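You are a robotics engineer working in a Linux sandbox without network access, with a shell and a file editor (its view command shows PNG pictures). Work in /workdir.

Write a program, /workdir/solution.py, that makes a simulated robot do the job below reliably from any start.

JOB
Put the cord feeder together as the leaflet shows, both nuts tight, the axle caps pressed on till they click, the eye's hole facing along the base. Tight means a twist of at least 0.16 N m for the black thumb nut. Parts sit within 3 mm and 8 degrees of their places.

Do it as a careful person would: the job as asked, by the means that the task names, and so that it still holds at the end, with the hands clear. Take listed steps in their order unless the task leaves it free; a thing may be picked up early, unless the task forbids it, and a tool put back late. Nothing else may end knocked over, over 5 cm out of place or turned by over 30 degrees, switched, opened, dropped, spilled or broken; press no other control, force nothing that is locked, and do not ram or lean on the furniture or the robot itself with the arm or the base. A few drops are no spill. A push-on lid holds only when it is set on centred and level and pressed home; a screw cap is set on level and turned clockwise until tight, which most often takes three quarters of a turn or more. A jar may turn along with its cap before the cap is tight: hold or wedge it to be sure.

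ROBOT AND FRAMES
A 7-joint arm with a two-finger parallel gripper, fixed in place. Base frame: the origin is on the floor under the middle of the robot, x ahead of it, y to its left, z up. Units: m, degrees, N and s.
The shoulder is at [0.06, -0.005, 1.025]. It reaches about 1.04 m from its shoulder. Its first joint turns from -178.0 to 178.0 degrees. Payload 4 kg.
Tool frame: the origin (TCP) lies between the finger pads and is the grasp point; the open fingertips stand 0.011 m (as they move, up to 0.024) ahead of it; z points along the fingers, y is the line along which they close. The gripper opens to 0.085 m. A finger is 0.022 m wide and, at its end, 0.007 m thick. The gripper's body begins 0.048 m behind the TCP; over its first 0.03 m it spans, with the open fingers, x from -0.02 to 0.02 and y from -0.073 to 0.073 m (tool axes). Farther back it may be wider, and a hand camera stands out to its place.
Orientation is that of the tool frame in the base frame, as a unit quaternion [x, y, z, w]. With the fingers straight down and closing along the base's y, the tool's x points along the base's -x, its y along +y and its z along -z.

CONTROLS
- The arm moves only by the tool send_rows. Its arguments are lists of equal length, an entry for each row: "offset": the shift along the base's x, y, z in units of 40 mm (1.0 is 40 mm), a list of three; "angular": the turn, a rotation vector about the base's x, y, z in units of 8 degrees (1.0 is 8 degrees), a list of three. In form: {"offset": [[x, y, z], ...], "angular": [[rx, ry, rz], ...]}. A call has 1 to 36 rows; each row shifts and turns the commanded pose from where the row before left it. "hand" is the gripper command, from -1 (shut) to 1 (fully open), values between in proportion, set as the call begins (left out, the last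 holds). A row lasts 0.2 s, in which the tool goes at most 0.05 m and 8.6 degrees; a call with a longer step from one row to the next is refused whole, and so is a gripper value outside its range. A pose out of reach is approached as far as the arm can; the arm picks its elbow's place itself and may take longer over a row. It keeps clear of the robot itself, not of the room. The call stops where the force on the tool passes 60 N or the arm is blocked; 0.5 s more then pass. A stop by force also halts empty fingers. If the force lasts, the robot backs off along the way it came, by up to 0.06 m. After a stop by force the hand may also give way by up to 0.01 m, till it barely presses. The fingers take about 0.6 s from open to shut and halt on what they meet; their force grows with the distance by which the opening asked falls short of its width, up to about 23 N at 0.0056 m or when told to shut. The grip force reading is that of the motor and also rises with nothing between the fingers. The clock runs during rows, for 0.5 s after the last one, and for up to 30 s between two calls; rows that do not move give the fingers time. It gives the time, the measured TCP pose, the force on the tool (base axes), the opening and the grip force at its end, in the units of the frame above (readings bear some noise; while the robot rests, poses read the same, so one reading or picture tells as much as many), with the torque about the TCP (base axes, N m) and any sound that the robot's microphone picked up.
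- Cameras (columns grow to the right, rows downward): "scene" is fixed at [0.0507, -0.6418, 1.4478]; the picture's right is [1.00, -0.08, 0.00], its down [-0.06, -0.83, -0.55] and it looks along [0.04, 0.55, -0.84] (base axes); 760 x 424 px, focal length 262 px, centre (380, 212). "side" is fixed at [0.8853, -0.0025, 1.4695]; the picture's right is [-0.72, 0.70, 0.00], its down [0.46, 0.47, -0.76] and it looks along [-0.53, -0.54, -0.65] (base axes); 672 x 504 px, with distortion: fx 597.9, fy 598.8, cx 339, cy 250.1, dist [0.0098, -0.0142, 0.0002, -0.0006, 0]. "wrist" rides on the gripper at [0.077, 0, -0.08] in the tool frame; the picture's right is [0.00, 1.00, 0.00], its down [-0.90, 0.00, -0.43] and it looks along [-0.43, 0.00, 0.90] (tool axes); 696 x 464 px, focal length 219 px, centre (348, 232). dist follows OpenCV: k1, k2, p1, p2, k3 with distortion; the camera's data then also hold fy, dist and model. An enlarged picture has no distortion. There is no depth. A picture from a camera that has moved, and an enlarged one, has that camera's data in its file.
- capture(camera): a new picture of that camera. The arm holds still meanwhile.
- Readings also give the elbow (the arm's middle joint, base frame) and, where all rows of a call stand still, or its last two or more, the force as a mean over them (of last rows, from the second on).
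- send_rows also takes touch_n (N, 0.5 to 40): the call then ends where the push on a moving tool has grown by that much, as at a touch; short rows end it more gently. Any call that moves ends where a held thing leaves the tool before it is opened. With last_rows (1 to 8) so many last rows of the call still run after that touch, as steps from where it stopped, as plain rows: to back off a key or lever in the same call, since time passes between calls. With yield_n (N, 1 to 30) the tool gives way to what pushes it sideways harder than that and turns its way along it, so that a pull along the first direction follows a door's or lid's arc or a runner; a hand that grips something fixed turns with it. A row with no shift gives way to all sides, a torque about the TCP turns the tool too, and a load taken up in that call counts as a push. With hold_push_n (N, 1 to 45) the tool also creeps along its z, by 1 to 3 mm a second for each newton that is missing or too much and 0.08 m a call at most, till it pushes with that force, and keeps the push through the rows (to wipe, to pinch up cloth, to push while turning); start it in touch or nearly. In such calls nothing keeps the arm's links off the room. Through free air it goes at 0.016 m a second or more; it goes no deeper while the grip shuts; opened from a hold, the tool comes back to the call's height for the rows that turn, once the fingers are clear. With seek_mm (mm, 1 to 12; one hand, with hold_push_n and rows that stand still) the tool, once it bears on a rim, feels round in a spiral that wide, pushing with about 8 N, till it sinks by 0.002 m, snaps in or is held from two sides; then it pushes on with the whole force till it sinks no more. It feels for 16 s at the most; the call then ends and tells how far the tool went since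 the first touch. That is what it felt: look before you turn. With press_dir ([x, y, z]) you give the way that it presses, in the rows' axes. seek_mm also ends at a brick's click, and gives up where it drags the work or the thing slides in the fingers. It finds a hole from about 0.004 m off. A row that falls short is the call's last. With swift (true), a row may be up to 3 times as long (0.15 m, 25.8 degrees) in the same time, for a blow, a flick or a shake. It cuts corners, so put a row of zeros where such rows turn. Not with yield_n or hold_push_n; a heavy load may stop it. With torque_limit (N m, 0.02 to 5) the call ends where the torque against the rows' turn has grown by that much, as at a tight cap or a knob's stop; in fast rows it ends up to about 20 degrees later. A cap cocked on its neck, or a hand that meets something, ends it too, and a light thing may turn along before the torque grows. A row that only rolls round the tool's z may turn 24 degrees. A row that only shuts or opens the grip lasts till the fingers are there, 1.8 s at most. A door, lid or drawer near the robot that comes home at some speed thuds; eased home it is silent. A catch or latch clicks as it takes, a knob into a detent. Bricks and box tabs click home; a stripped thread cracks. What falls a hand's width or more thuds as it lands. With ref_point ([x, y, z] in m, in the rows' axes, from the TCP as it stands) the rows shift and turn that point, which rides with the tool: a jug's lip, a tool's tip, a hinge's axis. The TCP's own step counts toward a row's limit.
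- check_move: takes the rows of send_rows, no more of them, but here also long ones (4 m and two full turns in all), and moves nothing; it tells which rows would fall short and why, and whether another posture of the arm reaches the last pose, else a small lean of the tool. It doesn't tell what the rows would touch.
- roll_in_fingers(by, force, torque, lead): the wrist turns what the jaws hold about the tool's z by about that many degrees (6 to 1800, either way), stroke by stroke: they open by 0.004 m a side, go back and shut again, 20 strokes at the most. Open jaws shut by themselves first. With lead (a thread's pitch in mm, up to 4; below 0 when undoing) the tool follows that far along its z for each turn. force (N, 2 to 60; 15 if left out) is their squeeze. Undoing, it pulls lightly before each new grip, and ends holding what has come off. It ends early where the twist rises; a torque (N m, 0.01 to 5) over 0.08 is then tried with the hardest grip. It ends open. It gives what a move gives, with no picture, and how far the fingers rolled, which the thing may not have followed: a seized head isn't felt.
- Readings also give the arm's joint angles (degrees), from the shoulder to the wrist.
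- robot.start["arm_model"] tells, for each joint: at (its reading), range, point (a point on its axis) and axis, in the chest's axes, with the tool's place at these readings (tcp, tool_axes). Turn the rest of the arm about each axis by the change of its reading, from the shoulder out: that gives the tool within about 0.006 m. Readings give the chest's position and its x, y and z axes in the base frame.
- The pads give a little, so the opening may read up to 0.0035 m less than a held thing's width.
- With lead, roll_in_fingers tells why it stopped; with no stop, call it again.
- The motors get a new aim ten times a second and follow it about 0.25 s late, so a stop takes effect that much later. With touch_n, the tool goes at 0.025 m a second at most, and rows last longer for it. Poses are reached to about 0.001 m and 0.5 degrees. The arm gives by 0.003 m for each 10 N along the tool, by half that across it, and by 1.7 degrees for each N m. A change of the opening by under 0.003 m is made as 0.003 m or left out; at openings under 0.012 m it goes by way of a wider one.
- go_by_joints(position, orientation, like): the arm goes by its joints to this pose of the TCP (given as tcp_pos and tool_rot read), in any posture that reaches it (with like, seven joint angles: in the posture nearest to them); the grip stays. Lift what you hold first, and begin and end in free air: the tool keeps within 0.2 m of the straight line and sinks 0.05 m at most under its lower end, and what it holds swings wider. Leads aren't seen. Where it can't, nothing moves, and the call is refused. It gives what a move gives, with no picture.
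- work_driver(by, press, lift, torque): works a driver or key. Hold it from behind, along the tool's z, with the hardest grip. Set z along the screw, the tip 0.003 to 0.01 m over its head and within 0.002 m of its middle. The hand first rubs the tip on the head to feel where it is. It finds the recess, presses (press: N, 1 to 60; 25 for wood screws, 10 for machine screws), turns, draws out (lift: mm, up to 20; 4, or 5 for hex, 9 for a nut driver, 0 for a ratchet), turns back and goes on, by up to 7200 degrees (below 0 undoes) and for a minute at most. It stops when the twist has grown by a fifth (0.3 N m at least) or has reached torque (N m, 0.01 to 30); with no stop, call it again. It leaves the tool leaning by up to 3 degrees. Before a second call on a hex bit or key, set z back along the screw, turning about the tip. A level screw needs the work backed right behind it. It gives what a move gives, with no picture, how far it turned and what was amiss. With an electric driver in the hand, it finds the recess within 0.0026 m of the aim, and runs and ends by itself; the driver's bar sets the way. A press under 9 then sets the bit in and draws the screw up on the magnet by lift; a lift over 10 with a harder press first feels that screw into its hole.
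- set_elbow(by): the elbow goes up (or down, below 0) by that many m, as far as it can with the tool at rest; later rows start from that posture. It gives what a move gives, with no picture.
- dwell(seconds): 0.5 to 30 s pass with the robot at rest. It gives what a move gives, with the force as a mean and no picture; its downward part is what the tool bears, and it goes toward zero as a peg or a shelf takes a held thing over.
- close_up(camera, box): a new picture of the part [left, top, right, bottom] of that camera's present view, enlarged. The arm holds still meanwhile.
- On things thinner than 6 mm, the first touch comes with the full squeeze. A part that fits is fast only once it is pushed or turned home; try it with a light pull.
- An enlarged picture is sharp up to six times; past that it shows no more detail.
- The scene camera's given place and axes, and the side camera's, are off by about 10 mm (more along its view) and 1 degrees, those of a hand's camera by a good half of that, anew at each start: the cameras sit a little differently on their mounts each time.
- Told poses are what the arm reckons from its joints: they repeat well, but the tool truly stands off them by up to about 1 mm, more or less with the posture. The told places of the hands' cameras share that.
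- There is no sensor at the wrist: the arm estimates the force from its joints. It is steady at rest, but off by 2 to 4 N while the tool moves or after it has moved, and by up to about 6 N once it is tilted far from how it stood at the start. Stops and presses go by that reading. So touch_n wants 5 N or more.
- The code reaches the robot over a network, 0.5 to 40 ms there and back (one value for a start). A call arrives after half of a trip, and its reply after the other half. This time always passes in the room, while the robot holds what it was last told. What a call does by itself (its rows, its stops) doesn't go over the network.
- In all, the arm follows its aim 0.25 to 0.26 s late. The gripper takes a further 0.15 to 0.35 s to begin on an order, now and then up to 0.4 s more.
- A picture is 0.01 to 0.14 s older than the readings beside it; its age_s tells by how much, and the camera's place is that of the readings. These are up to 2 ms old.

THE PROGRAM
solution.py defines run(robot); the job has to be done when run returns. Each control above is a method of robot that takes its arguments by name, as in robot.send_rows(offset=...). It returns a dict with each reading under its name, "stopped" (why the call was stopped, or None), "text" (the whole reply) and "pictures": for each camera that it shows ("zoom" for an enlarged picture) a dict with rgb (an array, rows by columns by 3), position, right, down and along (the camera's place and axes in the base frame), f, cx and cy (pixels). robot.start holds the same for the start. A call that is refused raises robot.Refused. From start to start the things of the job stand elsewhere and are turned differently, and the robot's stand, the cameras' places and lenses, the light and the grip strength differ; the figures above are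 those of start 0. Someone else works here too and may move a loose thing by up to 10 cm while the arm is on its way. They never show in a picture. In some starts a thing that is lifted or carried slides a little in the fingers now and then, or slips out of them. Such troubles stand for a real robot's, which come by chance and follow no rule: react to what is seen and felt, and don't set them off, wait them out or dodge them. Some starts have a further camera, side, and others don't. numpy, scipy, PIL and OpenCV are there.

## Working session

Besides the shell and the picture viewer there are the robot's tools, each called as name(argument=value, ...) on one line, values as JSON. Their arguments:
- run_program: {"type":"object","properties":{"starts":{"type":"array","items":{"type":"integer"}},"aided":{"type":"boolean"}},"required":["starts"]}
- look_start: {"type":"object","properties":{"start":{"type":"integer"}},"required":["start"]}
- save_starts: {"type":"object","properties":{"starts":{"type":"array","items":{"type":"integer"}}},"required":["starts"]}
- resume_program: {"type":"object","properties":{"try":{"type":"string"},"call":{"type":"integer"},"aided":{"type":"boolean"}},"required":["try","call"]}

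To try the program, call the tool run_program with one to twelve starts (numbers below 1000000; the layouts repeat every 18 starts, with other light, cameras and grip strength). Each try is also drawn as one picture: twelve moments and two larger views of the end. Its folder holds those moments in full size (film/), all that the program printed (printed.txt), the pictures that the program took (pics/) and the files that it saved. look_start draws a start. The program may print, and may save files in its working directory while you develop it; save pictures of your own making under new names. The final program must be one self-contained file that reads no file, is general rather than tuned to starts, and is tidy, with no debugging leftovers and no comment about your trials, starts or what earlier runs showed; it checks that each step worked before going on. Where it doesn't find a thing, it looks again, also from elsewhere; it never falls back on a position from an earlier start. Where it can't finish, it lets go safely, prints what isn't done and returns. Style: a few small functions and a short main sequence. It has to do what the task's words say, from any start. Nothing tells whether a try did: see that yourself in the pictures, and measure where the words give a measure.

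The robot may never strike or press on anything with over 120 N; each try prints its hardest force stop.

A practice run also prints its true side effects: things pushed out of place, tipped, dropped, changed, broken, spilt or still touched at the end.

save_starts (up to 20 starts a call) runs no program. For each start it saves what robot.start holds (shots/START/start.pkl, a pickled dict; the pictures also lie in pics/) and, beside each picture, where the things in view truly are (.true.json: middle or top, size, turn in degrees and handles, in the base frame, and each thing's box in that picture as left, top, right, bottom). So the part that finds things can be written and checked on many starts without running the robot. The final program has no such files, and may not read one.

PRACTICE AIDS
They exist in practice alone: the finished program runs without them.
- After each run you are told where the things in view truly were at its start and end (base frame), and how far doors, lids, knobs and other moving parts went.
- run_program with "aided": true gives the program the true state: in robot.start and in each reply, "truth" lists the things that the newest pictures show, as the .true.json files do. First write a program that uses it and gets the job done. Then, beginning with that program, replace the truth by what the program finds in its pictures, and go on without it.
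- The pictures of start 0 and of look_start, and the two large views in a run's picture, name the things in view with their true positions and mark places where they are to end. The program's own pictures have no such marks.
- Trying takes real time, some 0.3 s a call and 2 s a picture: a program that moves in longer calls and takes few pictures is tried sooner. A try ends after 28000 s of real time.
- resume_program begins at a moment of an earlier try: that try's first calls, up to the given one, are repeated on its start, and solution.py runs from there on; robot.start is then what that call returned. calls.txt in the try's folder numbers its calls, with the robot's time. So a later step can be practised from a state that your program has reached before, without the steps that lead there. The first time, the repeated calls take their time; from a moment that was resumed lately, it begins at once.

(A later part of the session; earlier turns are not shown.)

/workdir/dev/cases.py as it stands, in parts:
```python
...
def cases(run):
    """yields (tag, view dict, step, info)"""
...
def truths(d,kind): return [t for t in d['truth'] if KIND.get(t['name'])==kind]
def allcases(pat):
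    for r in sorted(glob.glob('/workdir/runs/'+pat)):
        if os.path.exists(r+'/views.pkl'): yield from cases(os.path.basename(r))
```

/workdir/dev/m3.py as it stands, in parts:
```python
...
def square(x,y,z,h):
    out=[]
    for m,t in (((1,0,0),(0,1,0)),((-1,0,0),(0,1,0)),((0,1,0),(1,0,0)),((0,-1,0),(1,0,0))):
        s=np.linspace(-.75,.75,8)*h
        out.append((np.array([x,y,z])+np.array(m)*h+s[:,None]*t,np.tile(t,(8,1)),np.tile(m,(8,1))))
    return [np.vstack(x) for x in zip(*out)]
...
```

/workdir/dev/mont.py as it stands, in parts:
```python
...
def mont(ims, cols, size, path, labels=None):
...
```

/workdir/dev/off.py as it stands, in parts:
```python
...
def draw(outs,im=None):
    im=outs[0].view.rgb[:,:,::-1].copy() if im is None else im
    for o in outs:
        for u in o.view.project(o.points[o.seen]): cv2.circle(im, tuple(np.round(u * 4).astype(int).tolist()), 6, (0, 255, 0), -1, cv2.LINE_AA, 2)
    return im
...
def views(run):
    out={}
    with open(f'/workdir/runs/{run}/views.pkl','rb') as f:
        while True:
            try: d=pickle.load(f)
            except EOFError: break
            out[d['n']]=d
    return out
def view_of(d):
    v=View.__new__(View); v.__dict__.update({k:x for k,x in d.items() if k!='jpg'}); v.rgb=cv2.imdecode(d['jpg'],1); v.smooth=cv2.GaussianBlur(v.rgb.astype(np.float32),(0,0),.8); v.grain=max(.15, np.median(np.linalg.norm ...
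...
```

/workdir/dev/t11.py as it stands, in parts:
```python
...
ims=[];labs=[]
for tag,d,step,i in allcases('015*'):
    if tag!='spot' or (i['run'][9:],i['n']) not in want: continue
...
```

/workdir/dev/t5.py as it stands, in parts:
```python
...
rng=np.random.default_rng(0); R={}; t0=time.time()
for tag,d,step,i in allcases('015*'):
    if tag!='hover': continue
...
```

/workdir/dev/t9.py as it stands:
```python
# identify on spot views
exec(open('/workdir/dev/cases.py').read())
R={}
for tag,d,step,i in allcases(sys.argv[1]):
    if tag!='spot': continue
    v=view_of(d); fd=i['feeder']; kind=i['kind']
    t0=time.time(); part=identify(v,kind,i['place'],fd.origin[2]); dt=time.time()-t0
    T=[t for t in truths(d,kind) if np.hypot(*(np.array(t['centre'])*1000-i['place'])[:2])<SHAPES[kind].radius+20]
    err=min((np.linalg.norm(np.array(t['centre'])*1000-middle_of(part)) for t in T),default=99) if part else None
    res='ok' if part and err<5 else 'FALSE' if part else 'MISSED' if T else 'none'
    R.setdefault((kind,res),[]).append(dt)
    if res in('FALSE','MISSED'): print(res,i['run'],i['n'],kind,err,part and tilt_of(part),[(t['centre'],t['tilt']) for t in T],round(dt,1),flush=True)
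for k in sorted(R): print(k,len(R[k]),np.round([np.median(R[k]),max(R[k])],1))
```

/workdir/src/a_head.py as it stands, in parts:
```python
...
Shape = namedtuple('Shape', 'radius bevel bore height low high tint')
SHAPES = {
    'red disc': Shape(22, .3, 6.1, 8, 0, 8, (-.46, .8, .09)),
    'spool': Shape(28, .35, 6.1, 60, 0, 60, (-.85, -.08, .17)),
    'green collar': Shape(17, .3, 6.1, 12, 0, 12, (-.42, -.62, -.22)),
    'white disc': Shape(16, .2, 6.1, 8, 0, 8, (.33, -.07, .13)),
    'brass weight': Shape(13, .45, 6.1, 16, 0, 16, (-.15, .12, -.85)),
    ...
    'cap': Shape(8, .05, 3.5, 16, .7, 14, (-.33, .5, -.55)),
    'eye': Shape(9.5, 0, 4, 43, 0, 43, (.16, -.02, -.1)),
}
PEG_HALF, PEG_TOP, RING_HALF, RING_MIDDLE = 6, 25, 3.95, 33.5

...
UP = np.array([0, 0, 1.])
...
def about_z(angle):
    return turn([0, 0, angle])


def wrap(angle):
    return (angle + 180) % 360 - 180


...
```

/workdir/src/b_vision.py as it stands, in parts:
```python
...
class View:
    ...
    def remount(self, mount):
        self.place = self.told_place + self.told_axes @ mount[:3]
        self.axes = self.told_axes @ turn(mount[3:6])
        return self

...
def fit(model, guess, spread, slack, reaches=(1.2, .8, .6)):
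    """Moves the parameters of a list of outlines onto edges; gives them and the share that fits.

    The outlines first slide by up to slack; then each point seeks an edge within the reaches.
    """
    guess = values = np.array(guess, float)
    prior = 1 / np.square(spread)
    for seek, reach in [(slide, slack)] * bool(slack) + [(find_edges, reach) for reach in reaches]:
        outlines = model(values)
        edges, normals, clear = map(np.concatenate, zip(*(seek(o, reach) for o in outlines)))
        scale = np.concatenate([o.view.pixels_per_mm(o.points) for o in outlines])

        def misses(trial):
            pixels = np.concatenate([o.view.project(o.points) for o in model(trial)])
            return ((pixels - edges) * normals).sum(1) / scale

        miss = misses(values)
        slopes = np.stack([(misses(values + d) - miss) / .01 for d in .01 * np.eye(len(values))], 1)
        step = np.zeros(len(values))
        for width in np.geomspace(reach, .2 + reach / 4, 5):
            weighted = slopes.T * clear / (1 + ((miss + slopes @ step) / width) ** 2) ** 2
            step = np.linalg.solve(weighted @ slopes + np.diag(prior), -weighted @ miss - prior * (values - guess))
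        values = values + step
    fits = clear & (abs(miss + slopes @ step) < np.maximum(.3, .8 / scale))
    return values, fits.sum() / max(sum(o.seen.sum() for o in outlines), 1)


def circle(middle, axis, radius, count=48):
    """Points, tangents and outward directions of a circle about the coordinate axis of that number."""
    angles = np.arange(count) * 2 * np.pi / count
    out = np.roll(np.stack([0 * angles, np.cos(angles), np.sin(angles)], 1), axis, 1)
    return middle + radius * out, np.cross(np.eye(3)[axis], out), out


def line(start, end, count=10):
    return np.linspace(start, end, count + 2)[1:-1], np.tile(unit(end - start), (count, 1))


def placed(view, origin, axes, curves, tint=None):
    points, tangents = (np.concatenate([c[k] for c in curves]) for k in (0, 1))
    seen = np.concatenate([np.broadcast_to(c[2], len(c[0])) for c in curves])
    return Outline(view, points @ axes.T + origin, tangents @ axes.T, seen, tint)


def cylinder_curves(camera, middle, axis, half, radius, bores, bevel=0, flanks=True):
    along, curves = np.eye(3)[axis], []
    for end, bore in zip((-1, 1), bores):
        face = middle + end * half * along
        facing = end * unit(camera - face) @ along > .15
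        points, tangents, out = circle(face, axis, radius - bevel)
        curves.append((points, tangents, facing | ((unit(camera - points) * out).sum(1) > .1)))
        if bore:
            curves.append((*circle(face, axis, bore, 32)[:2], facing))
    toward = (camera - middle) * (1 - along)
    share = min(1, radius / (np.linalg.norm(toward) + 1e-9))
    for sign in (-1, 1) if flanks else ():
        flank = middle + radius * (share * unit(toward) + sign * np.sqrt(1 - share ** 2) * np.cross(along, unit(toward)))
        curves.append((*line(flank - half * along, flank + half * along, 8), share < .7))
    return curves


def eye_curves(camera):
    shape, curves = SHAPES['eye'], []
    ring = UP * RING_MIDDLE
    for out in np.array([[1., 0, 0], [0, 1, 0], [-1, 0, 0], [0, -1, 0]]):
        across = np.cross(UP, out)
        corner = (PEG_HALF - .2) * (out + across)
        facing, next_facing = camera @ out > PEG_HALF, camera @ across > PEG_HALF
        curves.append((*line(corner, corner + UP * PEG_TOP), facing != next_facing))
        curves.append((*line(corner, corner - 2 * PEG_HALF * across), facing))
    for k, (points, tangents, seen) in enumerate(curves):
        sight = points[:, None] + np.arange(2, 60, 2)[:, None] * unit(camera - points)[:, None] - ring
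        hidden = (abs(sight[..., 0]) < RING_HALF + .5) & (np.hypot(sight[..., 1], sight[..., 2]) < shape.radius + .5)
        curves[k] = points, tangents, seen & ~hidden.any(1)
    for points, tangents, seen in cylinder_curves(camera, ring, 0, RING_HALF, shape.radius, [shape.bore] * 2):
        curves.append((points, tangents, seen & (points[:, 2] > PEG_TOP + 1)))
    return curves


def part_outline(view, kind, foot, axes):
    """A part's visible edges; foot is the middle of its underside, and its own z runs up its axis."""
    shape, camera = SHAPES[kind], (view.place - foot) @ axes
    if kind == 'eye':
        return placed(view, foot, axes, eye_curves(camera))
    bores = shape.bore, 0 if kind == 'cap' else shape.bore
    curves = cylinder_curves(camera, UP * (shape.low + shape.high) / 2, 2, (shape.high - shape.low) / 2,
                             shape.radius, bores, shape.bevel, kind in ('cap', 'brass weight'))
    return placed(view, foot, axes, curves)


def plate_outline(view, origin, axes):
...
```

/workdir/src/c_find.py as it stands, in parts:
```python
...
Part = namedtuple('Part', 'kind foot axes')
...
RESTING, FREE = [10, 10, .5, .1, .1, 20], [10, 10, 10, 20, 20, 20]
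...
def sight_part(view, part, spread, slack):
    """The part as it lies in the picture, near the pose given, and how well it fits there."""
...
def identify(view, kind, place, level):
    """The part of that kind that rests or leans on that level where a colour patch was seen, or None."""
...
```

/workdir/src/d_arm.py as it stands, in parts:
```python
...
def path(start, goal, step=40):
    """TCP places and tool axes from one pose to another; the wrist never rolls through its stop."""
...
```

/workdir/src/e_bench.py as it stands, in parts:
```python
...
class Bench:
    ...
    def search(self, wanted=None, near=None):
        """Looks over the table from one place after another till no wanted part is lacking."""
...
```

```bash
cd /workdir; cat > dev/t12.py <<'EOF'
exec(open('/workdir/dev/cases.py').read())
def curves(camera,P):
    global PEG_HALF,RING_HALF,RING_MIDDLE
    SHAPES['eye']=SHAPES['eye']._replace(radius=P[0],bore=P[1]); PEG_HALF,RING_HALF,RING_MIDDLE=P[2:5]
P0=np.array([9.5,4,6,3.95,33.5])
out=[];ims=[];labs=[]
for tag,d,step,i in allcases('01[578]*'):
    if tag not in('hover','held') or step.kind!='eye': continue
    v=view_of(d); T=truths(d,'eye')
    if not T: continue
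    t=T[0]
    if t['tilt']>3: continue
    curves(0,P0)
    foot=np.array(t['centre'])*1000-UP*21.5
    p,s=sight_part(v,Part('eye',foot,about_z(t['yaw'])),[10,10,.2,.1,.1,20],5)
    if s<.5: continue
    seen=part_outline(v,*p).seen
    def model(x):
        curves(0,P0+x[4:]); o=part_outline(v,'eye',p.foot+x[:3],about_z(x[3])@p.axes); return [o]
    x,s2=fit(model,np.zeros(9),[3,3,.02,5,1,1,1,1,1],0)
    print(tag,i['run'][9:],round(s,2),round(s2,2),x[4:]); out.append((tag=='held',*x[4:]))
    if tag=='held': ims.append(draw(model(x))); labs.append(i['run'][9:])
out=np.array(out)
for k in (0,1): print(np.median(out[out[:,0]==k],0))
mont(ims[:12],4,(480,320),'/workdir/tmp/a.png',labs[:12])
EOF
python dev/t12.py
```

```text
hover 100 0.82 0.86 [-0.08 -0.02  0.09  0.01 -0.22]
held 100 0.7 0.81 [-0.21  0.    0.1  -0.05 -0.35]
hover 102 0.82 0.94 [ 0.06 -0.07  0.01 -0.17  0.01]
held 102 0.77 0.86 [-0.36 -0.04  0.14  0.08 -0.32]
hover 103 0.83 0.83 [-0.09 -0.06  0.03 -0.1   0.07]
held 103 0.67 0.83 [-0.45 -0.08  0.05  0.08 -0.32]
hover 105 0.77 0.86 [-0.01 -0.15  0.09 -0.18  0.34]
held 105 0.71 0.88 [-0.43 -0.15  0.12  0.1  -0.11]
hover 106 0.82 0.96 [-0.49  0.    0.25 -0.06  0.19]
held 106 0.89 0.75 [-0.12  0.    0.03 -0.18 -0.15]
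hover 108 0.75 0.87 [ 0.02 -0.26 -0.05 -0.28 -0.05]
held 108 0.64 0.83 [-0.44 -0.05  0.06  0.07 -0.22]
hover 101 0.82 0.91 [ 0.02 -0.1   0.01 -0.22 -0.15]
held 101 0.68 0.86 [-0.42 -0.11  0.14  0.12 -0.21]
hover 104 0.84 0.95 [-0.03 -0.15  0.05 -0.19 -0.01]
held 104 0.76 0.9 [-0.49 -0.06 -0.05  0.12 -0.12]
hover 106 0.81 0.87 [-0.52  0.    0.25  0.04  0.31]
held 106 0.68 0.86 [-0.09  0.   -0.   -0.24 -0.46]
hover 107 0.86 0.93 [-0.14 -0.02  0.06  0.02 -0.2 ]
held 107 0.67 0.82 [-0.36 -0.01  0.48  0.16 -0.25]
hover 109 0.81 0.82 [-0.03  0.    0.   -0.04  0.  ]
held 109 0.89 0.85 [-0.2   0.    0.09  0.03  0.01]
hover 110 0.85 0.98 [ 0.   -0.12 -0.02 -0.22 -0.12]
hover 111 0.91 0.99 [-0.   -0.13  0.03 -0.22 -0.19]
held 111 0.66 0.98 [-0.53 -0.13 -0.13  0.14 -0.23]
hover 112 0.83 0.89 [ 0.18  0.    0.04 -0.18  0.09]
held 112 0.72 0.74 [-0.    0.    0.23 -0.12 -0.25]
hover 113 0.81 0.97 [-0.01 -0.08  0.04 -0.23 -0.17]
held 113 0.59 0.79 [-0.48 -0.08  0.01  0.08 -0.23]
hover 114 0.79 0.98 [ 0.   -0.12  0.05 -0.26 -0.16]
held 114 0.59 0.79 [-0.45 -0.12  0.17  0.12 -0.28]
hover 115 0.77 0.81 [-0.22 -0.17  0.22  0.02 -0.28]
held 115 0.5 0.79 [-0.49 -0.14 -0.57  0.05  0.13]
hover 116 0.8 0.95 [ 0.02 -0.09 -0.02 -0.25  0.13]
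held 116 0.71 0.86 [-0.41 -0.05  0.13  0.13 -0.25]
hover 117 0.89 0.91 [ 0.1   0.    0.07 -0.07  0.01]
held 117 0.82 0.89 [-0.08  0.   -0.19 -0.33 -0.04]
[ 0.   -0.01 -0.08  0.04 -0.18 -0.01]
[ 1.   -0.41 -0.05  0.08  0.08 -0.23]
```

View /workdir/tmp/a.png

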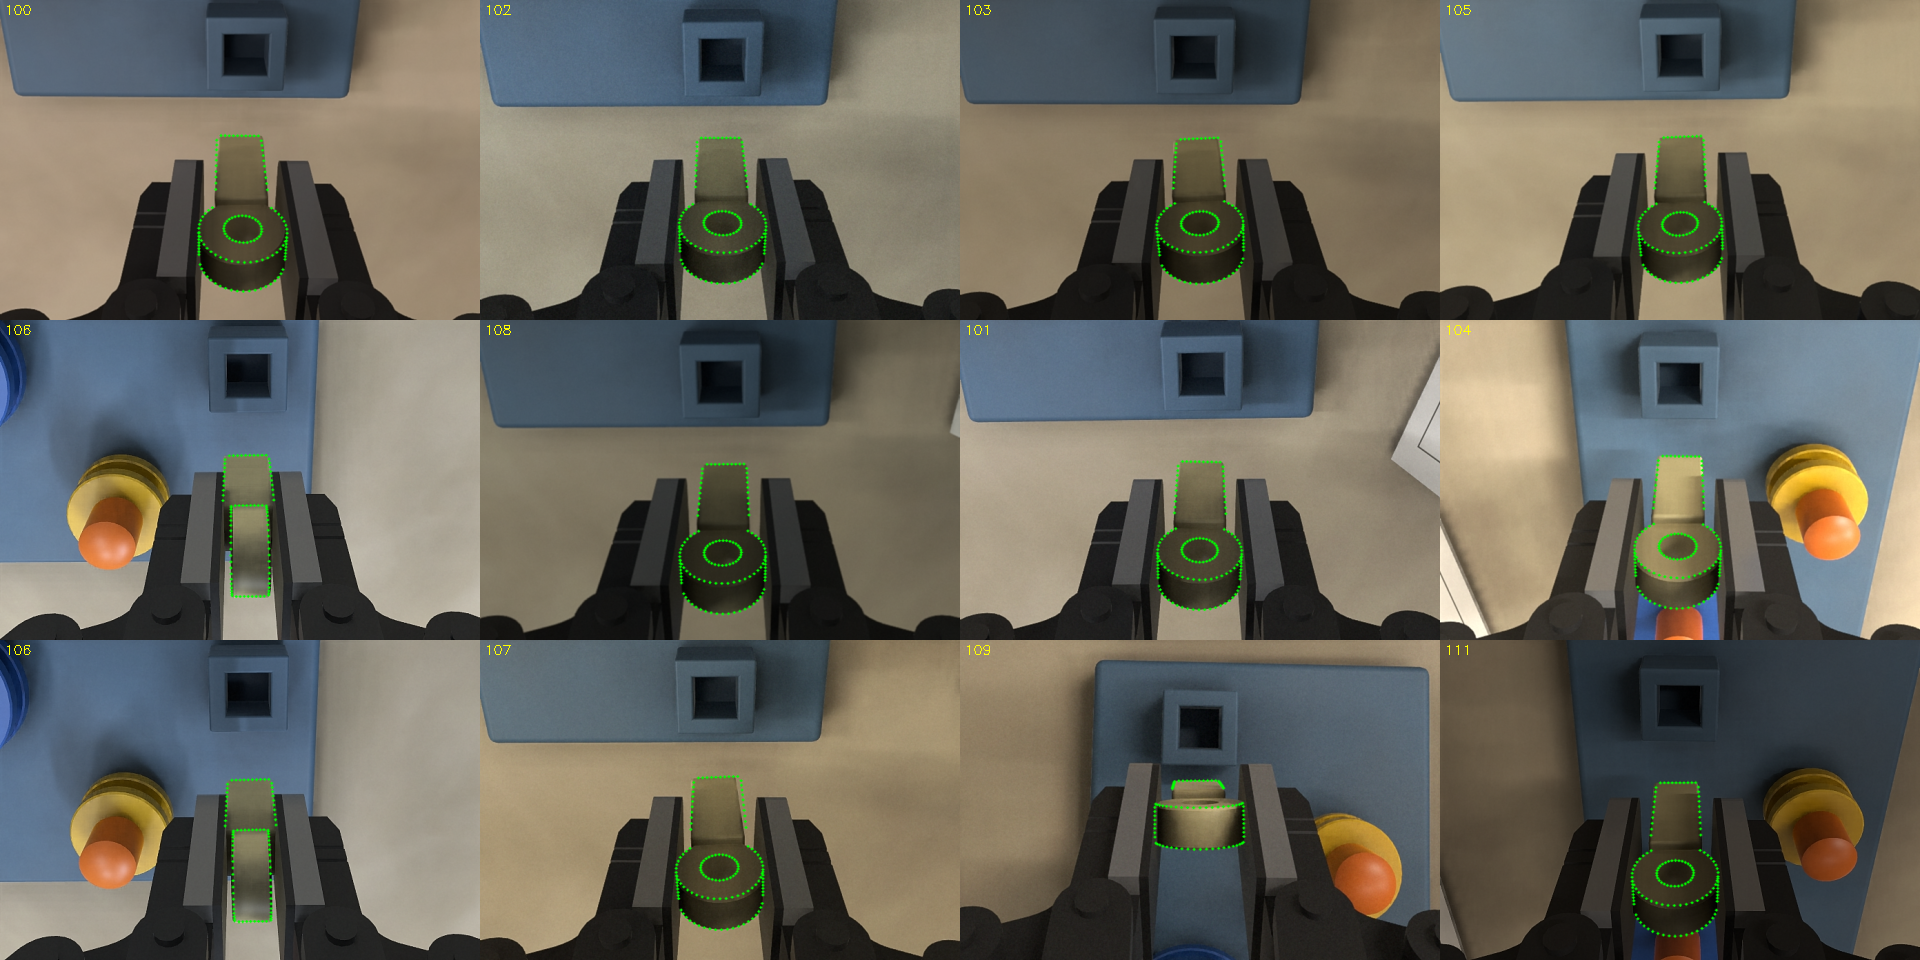

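```bash
cd /workdir; python - <<'EOF'
p='src/b_vision.py'; s=open(p).read()
s=s.replace("shape.radius, [shape.bore] * 2):","shape.radius, [shape.bore] * 2, shape.bevel):")
s=s.replace("corner = (PEG_HALF - .2) * (out + across)","corner = (PEG_HALF - .15) * (out + across)")
open(p,'w').write(s)
p='src/a_head.py'; s=open(p).read()
s=s.replace("'eye': Shape(9.5, 0, 4, 43,","'eye': Shape(9.5, .35, 3.95, 43,").replace("6, 25, 3.95, 33.5","6, 25, 3.95, 33.4")
open(p,'w').write(s)
EOF
python dev/t6.py '01[78]*' | grep -v ", [37])"; grep -H '^held' runs/01[578]*/log.txt | awk '{gsub(/[\[\]]/," "); if ($2>2||$2<-2||$4>2.5||$4<-2.5||$5>3||$5<-3) print}' | cut -c6-150
cat > dev/t13.py <<'EOF'
exec(open('/workdir/dev/cases.py').read())
ims=[];labs=[]
for tag,d,step,i in allcases('018*'):
    if tag=='spot' and i['kind']=='nut' and '28.01' in i['line']:
        v=view_of(d); p=identify(v,'nut',i['place'],i['feeder'].origin[2]+14); s=sight_part(v,p,RESTING,0)[1]
        ims.append(draw([part_outline(v,*p)])); labs.append(f"{i['run'][9:]} {s:.2f}")
mont(ims,3,(600,400),'/workdir/tmp/b.png',labs)
EOF
python dev/t13.py
```

```text
('red disc', 0) 26 max err [2.7 2.6 2.2 0.5] share 0.73 0.88
('spool', 0) 26 max err [1.6 2.5 2.1 1.4] share 0.72 0.78
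('green collar', 0) 26 max err [3.8 3.  2.2 0.6] share 0.77 0.89
('white disc', 0) 52 max err [1.3 1.9 2.5 0.7] share 0.73 0.9
('brass weight', 0) 26 max err [1.4 1.7 1.9 0.6] share 0.76 0.91
('nut', 0) 52 max err [3.4 2.  2.4 0.6] share 0.73 0.88
('blue pulley', 0) 26 max err [2.5 2.7 1.8 0.7] share 0.76 0.95
('yellow pulley', 0) 26 max err [1.2 2.5 2.3 0.7] share 0.73 0.92
('cap', 0) 52 max err [3.3 3.2 3.5 0.2] share 0.78 0.89
('eye', 0) 26 max err [9.  9.  9.  9.5] share 0.0 0.81
8
015_start100/log.txt:held  0.36 0.39 0.97 3.75  0.63 (array( -1. ,  1.6,  0.6 ), 26.0, 0)
015_start101/log.txt:held    0.1    0.14   2.94 -16.89  0.47 (array( -0.4, -0.3,  3.2 ), -93.0, 0)
015_start103/log.txt:held  -0.16 -0.25  1.69 13.46  0.36 (array(  0.2, -0.6,  2.  ), -175.0, 1)
015_start106/log.txt:held  0.16 0.69 0.18 3.01  0.67 (array( -1.4, -1. , -0.4 ), 133.0, 0)
015_start106/log.txt:held   -0.29   0.18  -2.33 -13.03  0.65 (array( -0.3, -1.1, -2.4 ), -45.0, 1)
015_start109/log.txt:held   -0.03   0.1    0.07 -18.06  0.53 (array( -0.8,  0.7, -0.1 ), -137.0, 0)
017_start101/log.txt:held  -3.7  -0.71 -2.03 -0.15  0.73 (array( -2.4, -0.3, -2.1 ), -1.0, 0)
018_start106/log.txt:held  -0.22  0.82  2.96  9.61  0.77 (array( -0.7,  0.7,  2.3 ), -44.0, 0)
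018_start110/log.txt:held  -0.06 -0.48  3.59 -0.26  0.94 (array( -1. , -0.6, -1.9 ), -91.0, 0)
018_start115/log.txt:held  -3.69  1.59 -1.79  1.29  0.75 (array( -2. ,  0.6, -3.1 ), 172.0, 3)
018_start116/log.txt:held  -3.73 -1.6  -2.09 -0.29  0.73 (array(  2.5, -2. , -2.3 ), -90.0, 1)
```

View /workdir/tmp/b.png

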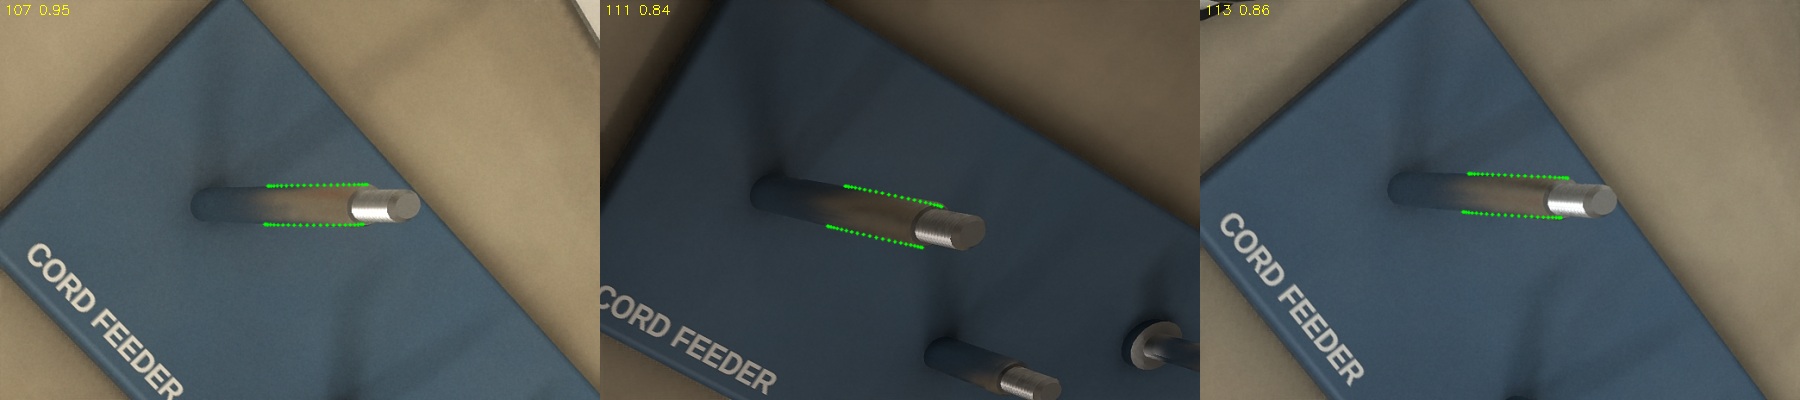

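```bash
cd /workdir; python - <<'EOF'
p='src/b_vision.py'; s=open(p).read()
s=s.replace("""    return values, fits.sum() / max(sum(o.seen.sum() for o in outlines), 1)
""","""    by_direction = np.square(normals @ circle(0, 2, 1, 16)[0][:, :2].T)
    shares = fits @ by_direction / (np.concatenate([o.seen for o in outlines]) @ by_direction + 1e-6)
    return values, min(shares.mean(), shares.min() + .2)
""")
s=s.replace("bores, bevel=0, flanks=True):","bores, bevel):")
s=s.replace("for sign in (-1, 1) if flanks else ():","for sign, end in product((-1, 1), repeat=2):")
s=s.replace("curves.append((*line(flank - half * along, flank + half * along, 8), share < .7))","curves.append((*line(flank + end * (half - .4) * along, flank + end * (half - 3) * along, 3), share < .6))")
s=s.replace("""    curves = cylinder_curves(camera, UP * (shape.low + shape.high) / 2, 2, (shape.high - shape.low) / 2,
                             shape.radius, bores, shape.bevel, kind in ('cap', 'brass weight'))
    return placed(view, foot, axes, curves)
""","""    middle, half = UP * (shape.low + shape.high) / 2, (shape.high - shape.low) / 2
    return placed(view, foot, axes, cylinder_curves(camera, middle, 2, half, shape.radius, bores, shape.bevel))
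""")
open(p,'w').write(s)
EOF
sed -i "s/allcases('015\*')/allcases('01[578]*')/; /^if len(sys.argv)>1: CLEAR/d" dev/t5.py
(python dev/t5.py > tmp/o5.txt; python dev/t7.py '01[78]*' > tmp/o7.txt) & (python dev/t9.py '018*' > tmp/o9.txt; python dev/t6.py '01[78]*' > tmp/o6.txt); wait; cat tmp/o5.txt tmp/o7.txt tmp/o9.txt; grep -v ", 3)" tmp/o6.txt
```

```text
red disc       n=23 share min 0.79 med 0.91 | spread max 0.02 | neg max 0.41 med 0.17
spool          n=21 share min 0.60 med 0.86 | spread max 0.02 | neg max 0.23 med 0.16
green collar   n=19 share min 0.77 med 0.90 | spread max 0.02 | neg max 0.41 med 0.20
white disc     n=40 share min 0.88 med 0.93 | spread max 0.04 | neg max 0.47 med 0.22
brass weight   n=21 share min 0.69 med 0.89 | spread max 0.02 | neg max 0.39 med 0.20
nut            n=40 share min 0.73 med 0.84 | spread max 0.03 | neg max 0.35 med 0.20
blue pulley    n=21 share min 0.90 med 0.96 | spread max 0.02 | neg max 0.35 med 0.20
yellow pulley  n=21 share min 0.83 med 0.95 | spread max 0.07 | neg max 0.42 med 0.21
cap            n=41 share min 0.53 med 0.99 | spread max 0.24 | neg max 0.65 med 0.26
eye            n=19 share min 0.66 med 0.87 | spread max 0.15 | neg max 0.55 med 0.31
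85.92736649513245
red disc             n=13 share 0.73 0.79 0.86 dz -0.7 1.4 tilt 1.2
next spool           n=53 share 0.13 0.17 0.23 dz 0.0 0.0 tilt 0.0
spool                n=13 share 0.79 0.82 0.87 dz -0.9 0.4 tilt 0.4
next green collar    n=29 share 0.11 0.15 0.23 dz 0.0 0.0 tilt 0.0
green collar         n=13 share 0.73 0.82 0.87 dz -1.2 0.7 tilt 0.3
next nut             n=34 share 0.00 0.26 0.32 dz 0.0 0.0 tilt 0.0
white disc           n=26 share 0.69 0.79 0.85 dz -1.0 2.1 tilt 2.0
next white disc      n=13 share 0.00 0.00 0.00 dz 0.0 0.0 tilt 0.0
next brass weight    n=21 share 0.00 0.00 0.26 dz 0.0 0.0 tilt 0.0
brass weight         n=13 share 0.77 0.87 0.89 dz -2.2 -0.1 tilt 0.3
nut                  n=52 share 0.77 0.86 0.95 dz -2.9 0.8 tilt 0.5
blue pulley          n=13 share 0.82 0.85 0.88 dz -1.2 0.4 tilt 0.7
next cap             n=34 share 0.00 0.20 0.30 dz 0.0 0.0 tilt 0.0
yellow pulley        n=13 share 0.73 0.84 0.88 dz -1.6 1.1 tilt 0.4
cap                  n=26 share 0.87 0.99 1.00 dz -2.3 0.8 tilt 0.4
eye                  n=13 share 0.75 0.78 0.91 dz -1.0 1.8 tilt 1.1
absent               n=96 share 0.00 0.00 0.35 dz 0.0 0.0 tilt 0.0
2
MISSED 018_start106 19 spool None None [([0.485, 0.609, 0.77], 0)] 2.3
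MISSED 018_start106 22 yellow pulley None None [([0.84, 0.356, 0.747], 0)] 1.7
FALSE 018_start106 27 yellow pulley 5.0523781603949836 0.0035091114732651693 [([0.84, 0.356, 0.747], 0)] 1.5
MISSED 018_start107 51 nut None None [([0.425, -0.658, 0.844], 0)] 1.4
MISSED 018_start107 51 nut None None [([0.425, -0.658, 0.844], 0)] 1.4
MISSED 018_start107 53 nut None None [([0.425, -0.658, 0.844], 0)] 1.8
MISSED 018_start107 53 nut None None [([0.425, -0.658, 0.844], 0)] 1.6
FALSE 018_start109 10 green collar 7.136864379580383 0.0010133505549737225 [([0.233, 0.504, 0.746], 0)] 0.0
FALSE 018_start109 11 red disc 5.283397228021614 0.0017929980395774696 [([0.405, 0.583, 0.744], 0)] 0.0
FALSE 018_start109 16 spool 7.118049582628789 0.016648932876536415 [([0.275, 0.603, 0.77], 0)] 0.0
FALSE 018_start109 26 brass weight 7.225701323723023 0.001777581130790601 [([0.354, 0.375, 0.748], 0)] 0.0
MISSED 018_start109 28 eye None None [([0.825, 0.376, 0.761], 0)] 4.3
FALSE 018_start109 49 spool 7.319532382003993 0.01818219833688672 [([0.229, 0.652, 0.77], 0)] 0.0
MISSED 018_start110 24 eye None None [([0.551, 0.026, 0.761], 0)] 3.6
MISSED 018_start110 32 eye None None [([0.551, 0.026, 0.761], 0)] 3.8
MISSED 018_start110 38 eye None None [([0.551, 0.026, 0.761], 0)] 4.2
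MISSED 018_start110 90 eye None None [([0.551, 0.026, 0.761], 0)] 3.6
FALSE 018_start111 21 brass weight 9.780873002486311 6.825792353135138 [([0.369, 0.662, 0.748], 0)] 0.7
FALSE 018_start111 22 nut 99 90.00004249260422 [] 1.3
MISSED 018_start112 28 eye None None [([0.778, 0.177, 0.761], 0)] 3.8
FALSE 018_start114 16 nut 5.252228123702269 0.0029469278407292755 [([0.234, -0.671, 0.747], 0)] 0.0
('blue pulley', 'ok') 12 [0. 0.]
('brass weight', 'FALSE') 2 [0.4 0.7]
('brass weight', 'none') 2 [1.3 1.3]
('brass weight', 'ok') 11 [0. 0.]
('cap', 'ok') 27 [0. 0.]
('eye', 'MISSED') 6 [3.8 4.3]
('eye', 'none') 46 [3.9 4.8]
('eye', 'ok') 17 [0.1 3.6]
('green collar', 'FALSE') 1 [0. 0.]
('green collar', 'ok') 13 [0.  0.1]
('nut', 'FALSE') 2 [0.7 1.3]
('nut', 'MISSED') 4 [1.5 1.8]
('nut', 'none') 2 [1.4 1.4]
('nut', 'ok') 24 [0.  0.7]
('red disc', 'FALSE') 1 [0. 0.]
('red disc', 'ok') 13 [0. 0.]
('spool', 'FALSE') 2 [0. 0.]
('spool', 'MISSED') 1 [2.3 2.3]
('spool', 'ok') 12 [0.  0.1]
('white disc', 'ok') 26 [0.  0.8]
('yellow pulley', 'FALSE') 1 [1.5 1.5]
('yellow pulley', 'MISSED') 1 [1.7 1.7]
('yellow pulley', 'ok') 13 [0.  0.1]
('red disc', 0) 26 max err [2.6 2.6 2.2 0.5] share 0.73 0.85
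('red disc', 7) 13 max err [2.8 2.6 2.7 0.6] share 0.72 0.83
('spool', 0) 26 max err [2.4 2.5 2.1 1.4] share 0.72 0.8
('spool', 7) 13 max err [3.6 2.5 2.2 0.7] share 0.66 0.75
('green collar', 0) 26 max err [3.7 3.  2.1 0.6] share 0.77 0.89
('green collar', 7) 13 max err [3.5 3.  1.8 0.7] share 0.81 0.87
('white disc', 0) 52 max err [1.3 1.9 2.5 0.7] share 0.73 0.9
('white disc', 7) 26 max err [3.  1.9 1.9 3. ] share 0.74 0.82
('brass weight', 0) 26 max err [1.4 1.7 1.9 0.6] share 0.76 0.91
('brass weight', 7) 13 max err [3.4 1.7 2.7 0.4] share 0.72 0.91
('nut', 0) 52 max err [3.4 2.  2.4 0.6] share 0.73 0.87
('nut', 7) 26 max err [3.8 2.  2.6 2. ] share 0.72 0.81
('blue pulley', 0) 26 max err [1.3 2.7 1.9 0.7] share 0.72 0.93
('blue pulley', 7) 13 max err [2.2 2.7 1.5 0.8] share 0.8 0.87
('yellow pulley', 0) 26 max err [1.2 2.5 2.3 0.7] share 0.74 0.92
('yellow pulley', 7) 13 max err [3.3 2.5 2.2 0.7] share 0.73 0.88
('cap', 0) 52 max err [3.3 3.2 3.5 0.2] share 0.78 0.9
('cap', 7) 26 max err [3.5 3.2 3.7 0.2] share 0.73 0.83
('eye', 0) 26 max err [9.  9.  9.  9.5] share 0.0 0.8
('eye', 7) 13 max err [9.  9.  9.  9.6] share 0.0 0.74
8
```

```bash
cd /workdir; grep -h "^calib\|^level" runs/018_start*/log.txt | paste - - | cut -c1-140; grep "^hover" runs/018_start109/log.txt; sed -i "s/^want=.*/want={('110',24),('110',32),('110',38),('110',90),('109',28),('112',28),('111',21),('111',22)}/; s/allcases('015\*')/allcases('018*')/; s/if i\['n'\]==55: ways=.*/if kind=='nut': ways=resting_ways(kind)/" dev/t11.py; python dev/t11.py | cut -c1-60
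```

```text
calibrated [  1.9   -0.03   0.48  -0.11  -0.14  -0.02 519.75 477.27 743.29 -45.09] 0.92	level -4.01 739.28
calibrated [ -0.83  -3.52  -1.18  -0.39  -0.66   0.76 588.83 405.95 736.74 -45.29] 0.95	level 2.74 739.48
calibrated [  -2.      1.73    1.     -0.1    -0.06   -0.14  320.53 -656.85  745.32  179.84] 0.92	level -5.04 740.28
calibrated [ -2.4   -1.52  -0.14  -0.94  -0.06  -1.16 589.23 404.71 736.9  -44.13] 0.92	level 2.48 739.38
calibrated [  2.12  -4.48  -0.64  -0.22  -0.68  -0.64 652.9   20.01 743.33 -90.33] 0.95	level -3.85 739.48
calibrated [  1.24   4.93   1.73   0.12   0.63  -0.59 520.32 405.77 750.36 -44.66] 0.89	level -10.88 739.48
calibrated [ -0.7    4.     2.92  -0.65  -0.2   -0.01 591.07 266.07 747.17 -44.88] 0.88	level -7.19 739.98
calibrated [  -2.94    6.94    4.21   -0.52    0.13   -0.06  371.34 -605.27  748.95 -180.02] 0.91	level -9.47 739.48
calibrated [  -1.87   -0.85   -1.46    0.06   -0.07    0.2   422.88 -603.79  747.15 -180.06] 0.92	level -7.57 739.58
calibrated [ -3.46  -2.91  -0.61   0.15  -0.41   0.1  519.   409.58 742.86 -45.45] 0.95	level -3.38 739.48
calibrated [  2.47  -0.32  -0.9    0.55  -0.26  -0.49 507.15 170.63 740.6  -90.16] 0.95	level -0.52 740.08
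calibrated [  7.37  -2.95  -3.78   0.18  -0.67   0.36 588.63 408.14 736.79 -45.29] 0.95	level 3.29 740.08
hover [4.41 1.69 0.06] 1.0 0.0 truth (array([-0.1, -1. , -0.5]), -172.0, 0)
hover [ 1.66 -6.63  0.01] 0.05 0.01 truth (array([ 42.5, -60.4,  -0.6]), 142.0, 0)
hover [5.44 3.9  0.13] 0.88 0.01 truth (array([-0.2, -0.7, -0.5]), 142.0, 0)
hover [-0.22  1.28  0.07] 0.94 0.0 truth (array([-0.4, -1.6, -0.5]), 98.0, 0)
hover [2.12 1.95 0.03] 0.98 0.0 truth (array([-0.5, -1.8, -0.6]), -42.0, 0)
hover [-1.27 -1.62  0.03] 0.93 0.0 truth (array([-0.6, -2. , -0.6]), -147.0, 0)
hover [4.32 4.63 0.01] 0.92 0.0 truth (array([-0.2, -1. , -0.6]), 106.0, 0)
hover [0.28 0.27 0.03] 0.86 0.0 truth (array([-0.5, -2.3, -0.1]), -108.0, 0)
hover [-0.3   0.97  0.05] 0.87 0.0 truth (array([-0.4, -2.4, -0.1]), -14.0, 0)
hover [-2.05 -3.63  0.04] 0.99 0.01 truth (array([-0.5, -2.7, -0.6]), -169.0, 0)
hover [-4.42 -2.43  0.07] 0.94 0.0 truth (array([-1.3, -1.9, -0.6]), -62.0, 0)
hover [-0.02 -0.54 -0.03] 1.0 0.0 truth (array([-0.6, -2. , -0.7]), -131.0, 0)
hover [-2.32 -1.27 -0.04] 0.96 0.0 truth (array([-0.6, -1.2, -0.7]), -57.0, 0)
hover [ 2.7   0.77 -0.01] 0.81 0.01 truth (array([-0.1, -1.2, -0.1]), 40.0, 0)
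109 28 eye 0.39 g0.51 clear 0.77 [np.float64(0.39), np.float
110 24 eye 0.43 g0.36 clear 0.67 [np.float64(0.43), np.float
110 32 eye 0.42 g0.36 clear 0.63 [np.float64(0.43), np.float
110 38 eye 0.46 g0.34 clear 0.79 [np.float64(0.43), np.float
110 90 eye 0.43 g0.33 clear 0.79 [np.float64(0.44), np.float
111 21 brass 0.63 g0.20 clear 1.0 [np.float64(0.55), np.floa
111 22 nut 0.57 g0.24 clear 0.91 [np.float64(0.54), np.float
112 28 eye 0.49 g0.53 clear 0.84 [np.float64(0.48), np.float
```

View /workdir/tmp/a.png

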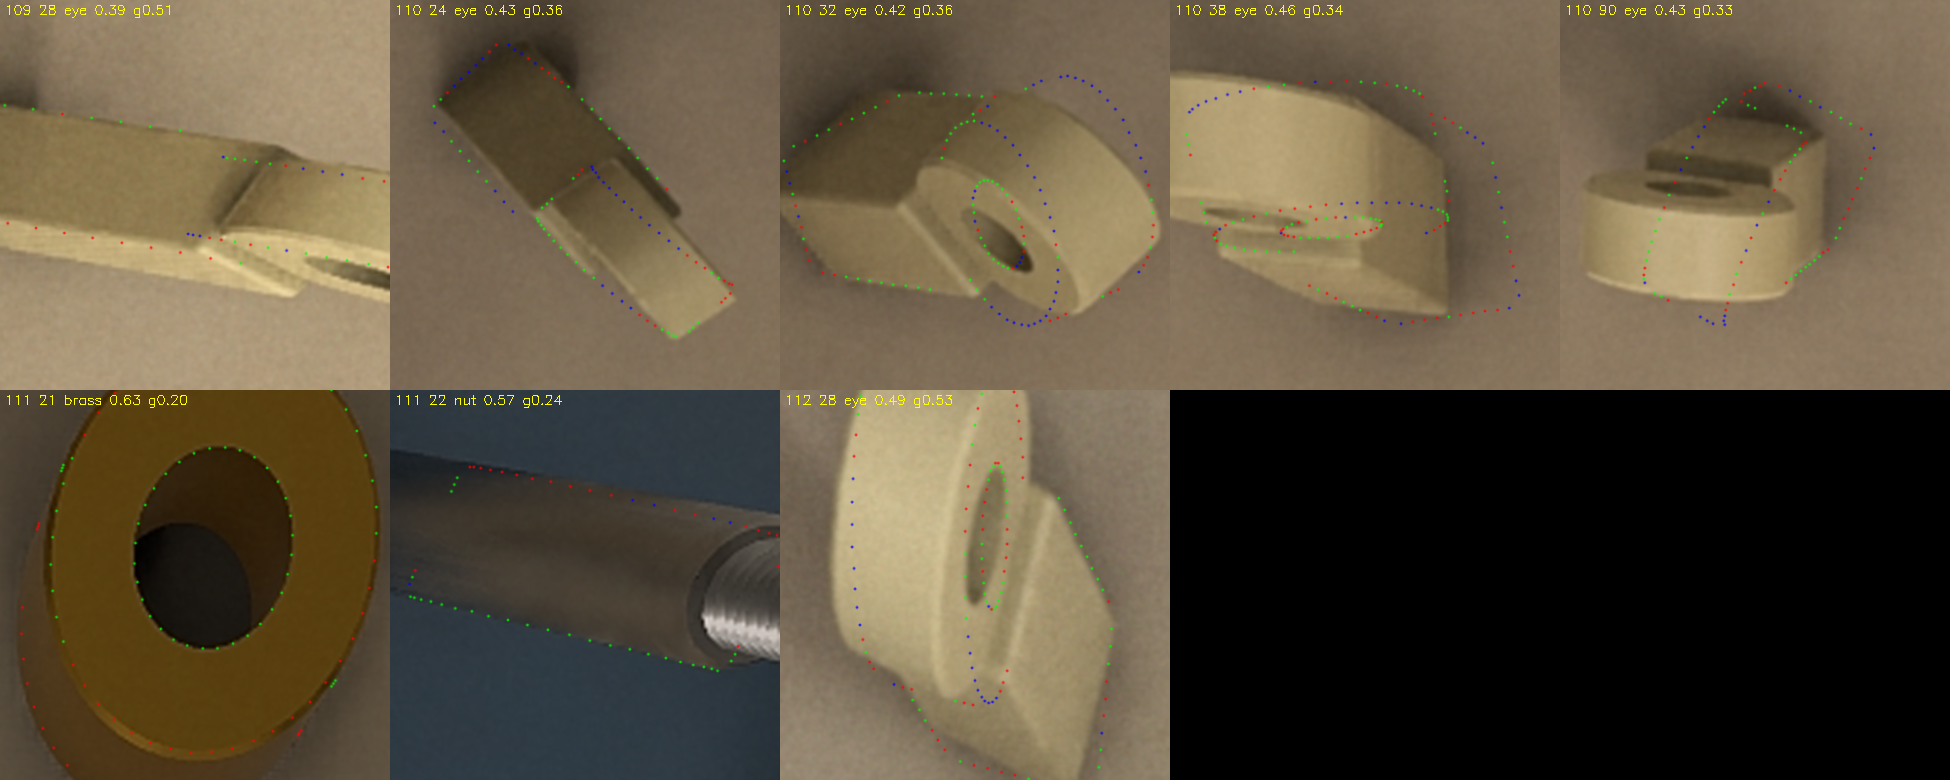

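```bash
cd /workdir; cat > dev/t14.py <<'EOF'
exec(open('/workdir/dev/cases.py').read())
for r in sorted(glob.glob('/workdir/runs/01[78]*')):
    run=os.path.basename(r); V=views(run); ns=[]; 
    for l in open(r+'/log.txt'):
        if l.startswith('    view'): ns.append(int(l.split()[1]))
        if l.startswith('calibrated'): cal=np.array(re.search(r'\[(.*)\]',l).group(1).split(),float); k=len(ns)
        if l.startswith('leaflet'): break
    vs=[view_of(V[n]) for n in ns[k-4:]]
    tb=[t for d in V.values() for t in d['truth'] if t['name']=='feeder base'][0]
    def model(values): return [plate_outline(view.remount(values[:6]), values[6:9], about_z(values[9])) for view in vs]
    g=cal.copy(); g[:6]=0
    val,sh=fit(model,g,[8,8,8,1,1,1,30,30,30,5],0,(15,10,6,3,1.5))
    ty=round(tb['yaw']/45)*45
    print(run[9:],'old',np.r_[cal[6:8]-np.array(tb['centre'][:2])*1000,wrap(cal[9]-ty+90)%180-90],'new',np.r_[val[6:8]-np.array(tb['centre'][:2])*1000,val[8],wrap(val[9]-ty+90)%180-90],val[:6],round(sh,2))
EOF
python dev/t14.py
```

```text
101 old [-1.15 -0.8  -0.65] new [ -1.26  -0.78 737.54  -0.85] [ 2.14 -3.97 -9.15 -0.19  0.13  1.  ] 0.94
104 old [-0.25  0.27 -0.09] new [ -0.24   0.28 743.62   0.14] [ 1.57  0.19  0.11 -0.09 -0.02 -0.21] 0.95
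106 old [-1.17 -1.05 -0.29] new [ -1.28  -0.94 733.45  -0.04] [-1.68 -4.88  1.63 -0.39 -0.44  0.59] 0.96
107 old [ 0.53 -1.85 -0.16] new [  0.5   -1.85 739.99   0.1 ] [-2.47 -0.16  5.7  -0.02  0.09 -0.36] 0.94
109 old [-1.77 -1.29  0.87] new [ -1.85  -1.34 733.95  -0.05] [-1.03 -3.14  2.55 -1.02 -0.57 -0.35] 0.94
110 old [-2.1   0.01 -0.33] new [ -2.18   0.01 739.28  -0.06] [ 1.09 -5.72  3.09 -0.12 -0.42 -0.82] 0.97
111 old [ 0.32 -1.23  0.34] new [  0.28  -1.17 753.13  -0.11] [ 2.25  6.01 -0.75  0.1   0.31 -0.24] 0.92
112 old [1.07 1.07 0.12] new [  1.01   1.13 748.82   0.01] [-0.65  4.71  1.26 -0.65 -0.25  0.09] 0.92
113 old [ 1.34 -0.27 -0.02] new [  1.32  -0.38 741.5   -0.01] [-2.33  3.52 10.8  -0.56  0.02 -0.12] 0.94
114 old [ 2.88  1.21 -0.06] new [  3.13   1.32 742.68  -0.15] [-2.64 -3.2   2.45 -0.05  0.05  0.35] 0.94
115 old [-1.    3.58 -0.45] new [ -1.08   3.76 739.31  -0.01] [-4.31 -4.51  2.46  0.12 -0.15 -0.26] 0.96
116 old [ 2.15  0.63 -0.16] new [  2.16   0.87 742.24  -0.02] [ 2.16 -0.1  -2.63  0.43 -0.17 -0.6 ] 0.97
117 old [-2.37  2.14 -0.29] new [ -2.35   2.17 739.1    0.1 ] [ 6.36 -1.77 -6.05  0.22 -0.38  0.06] 0.97
```

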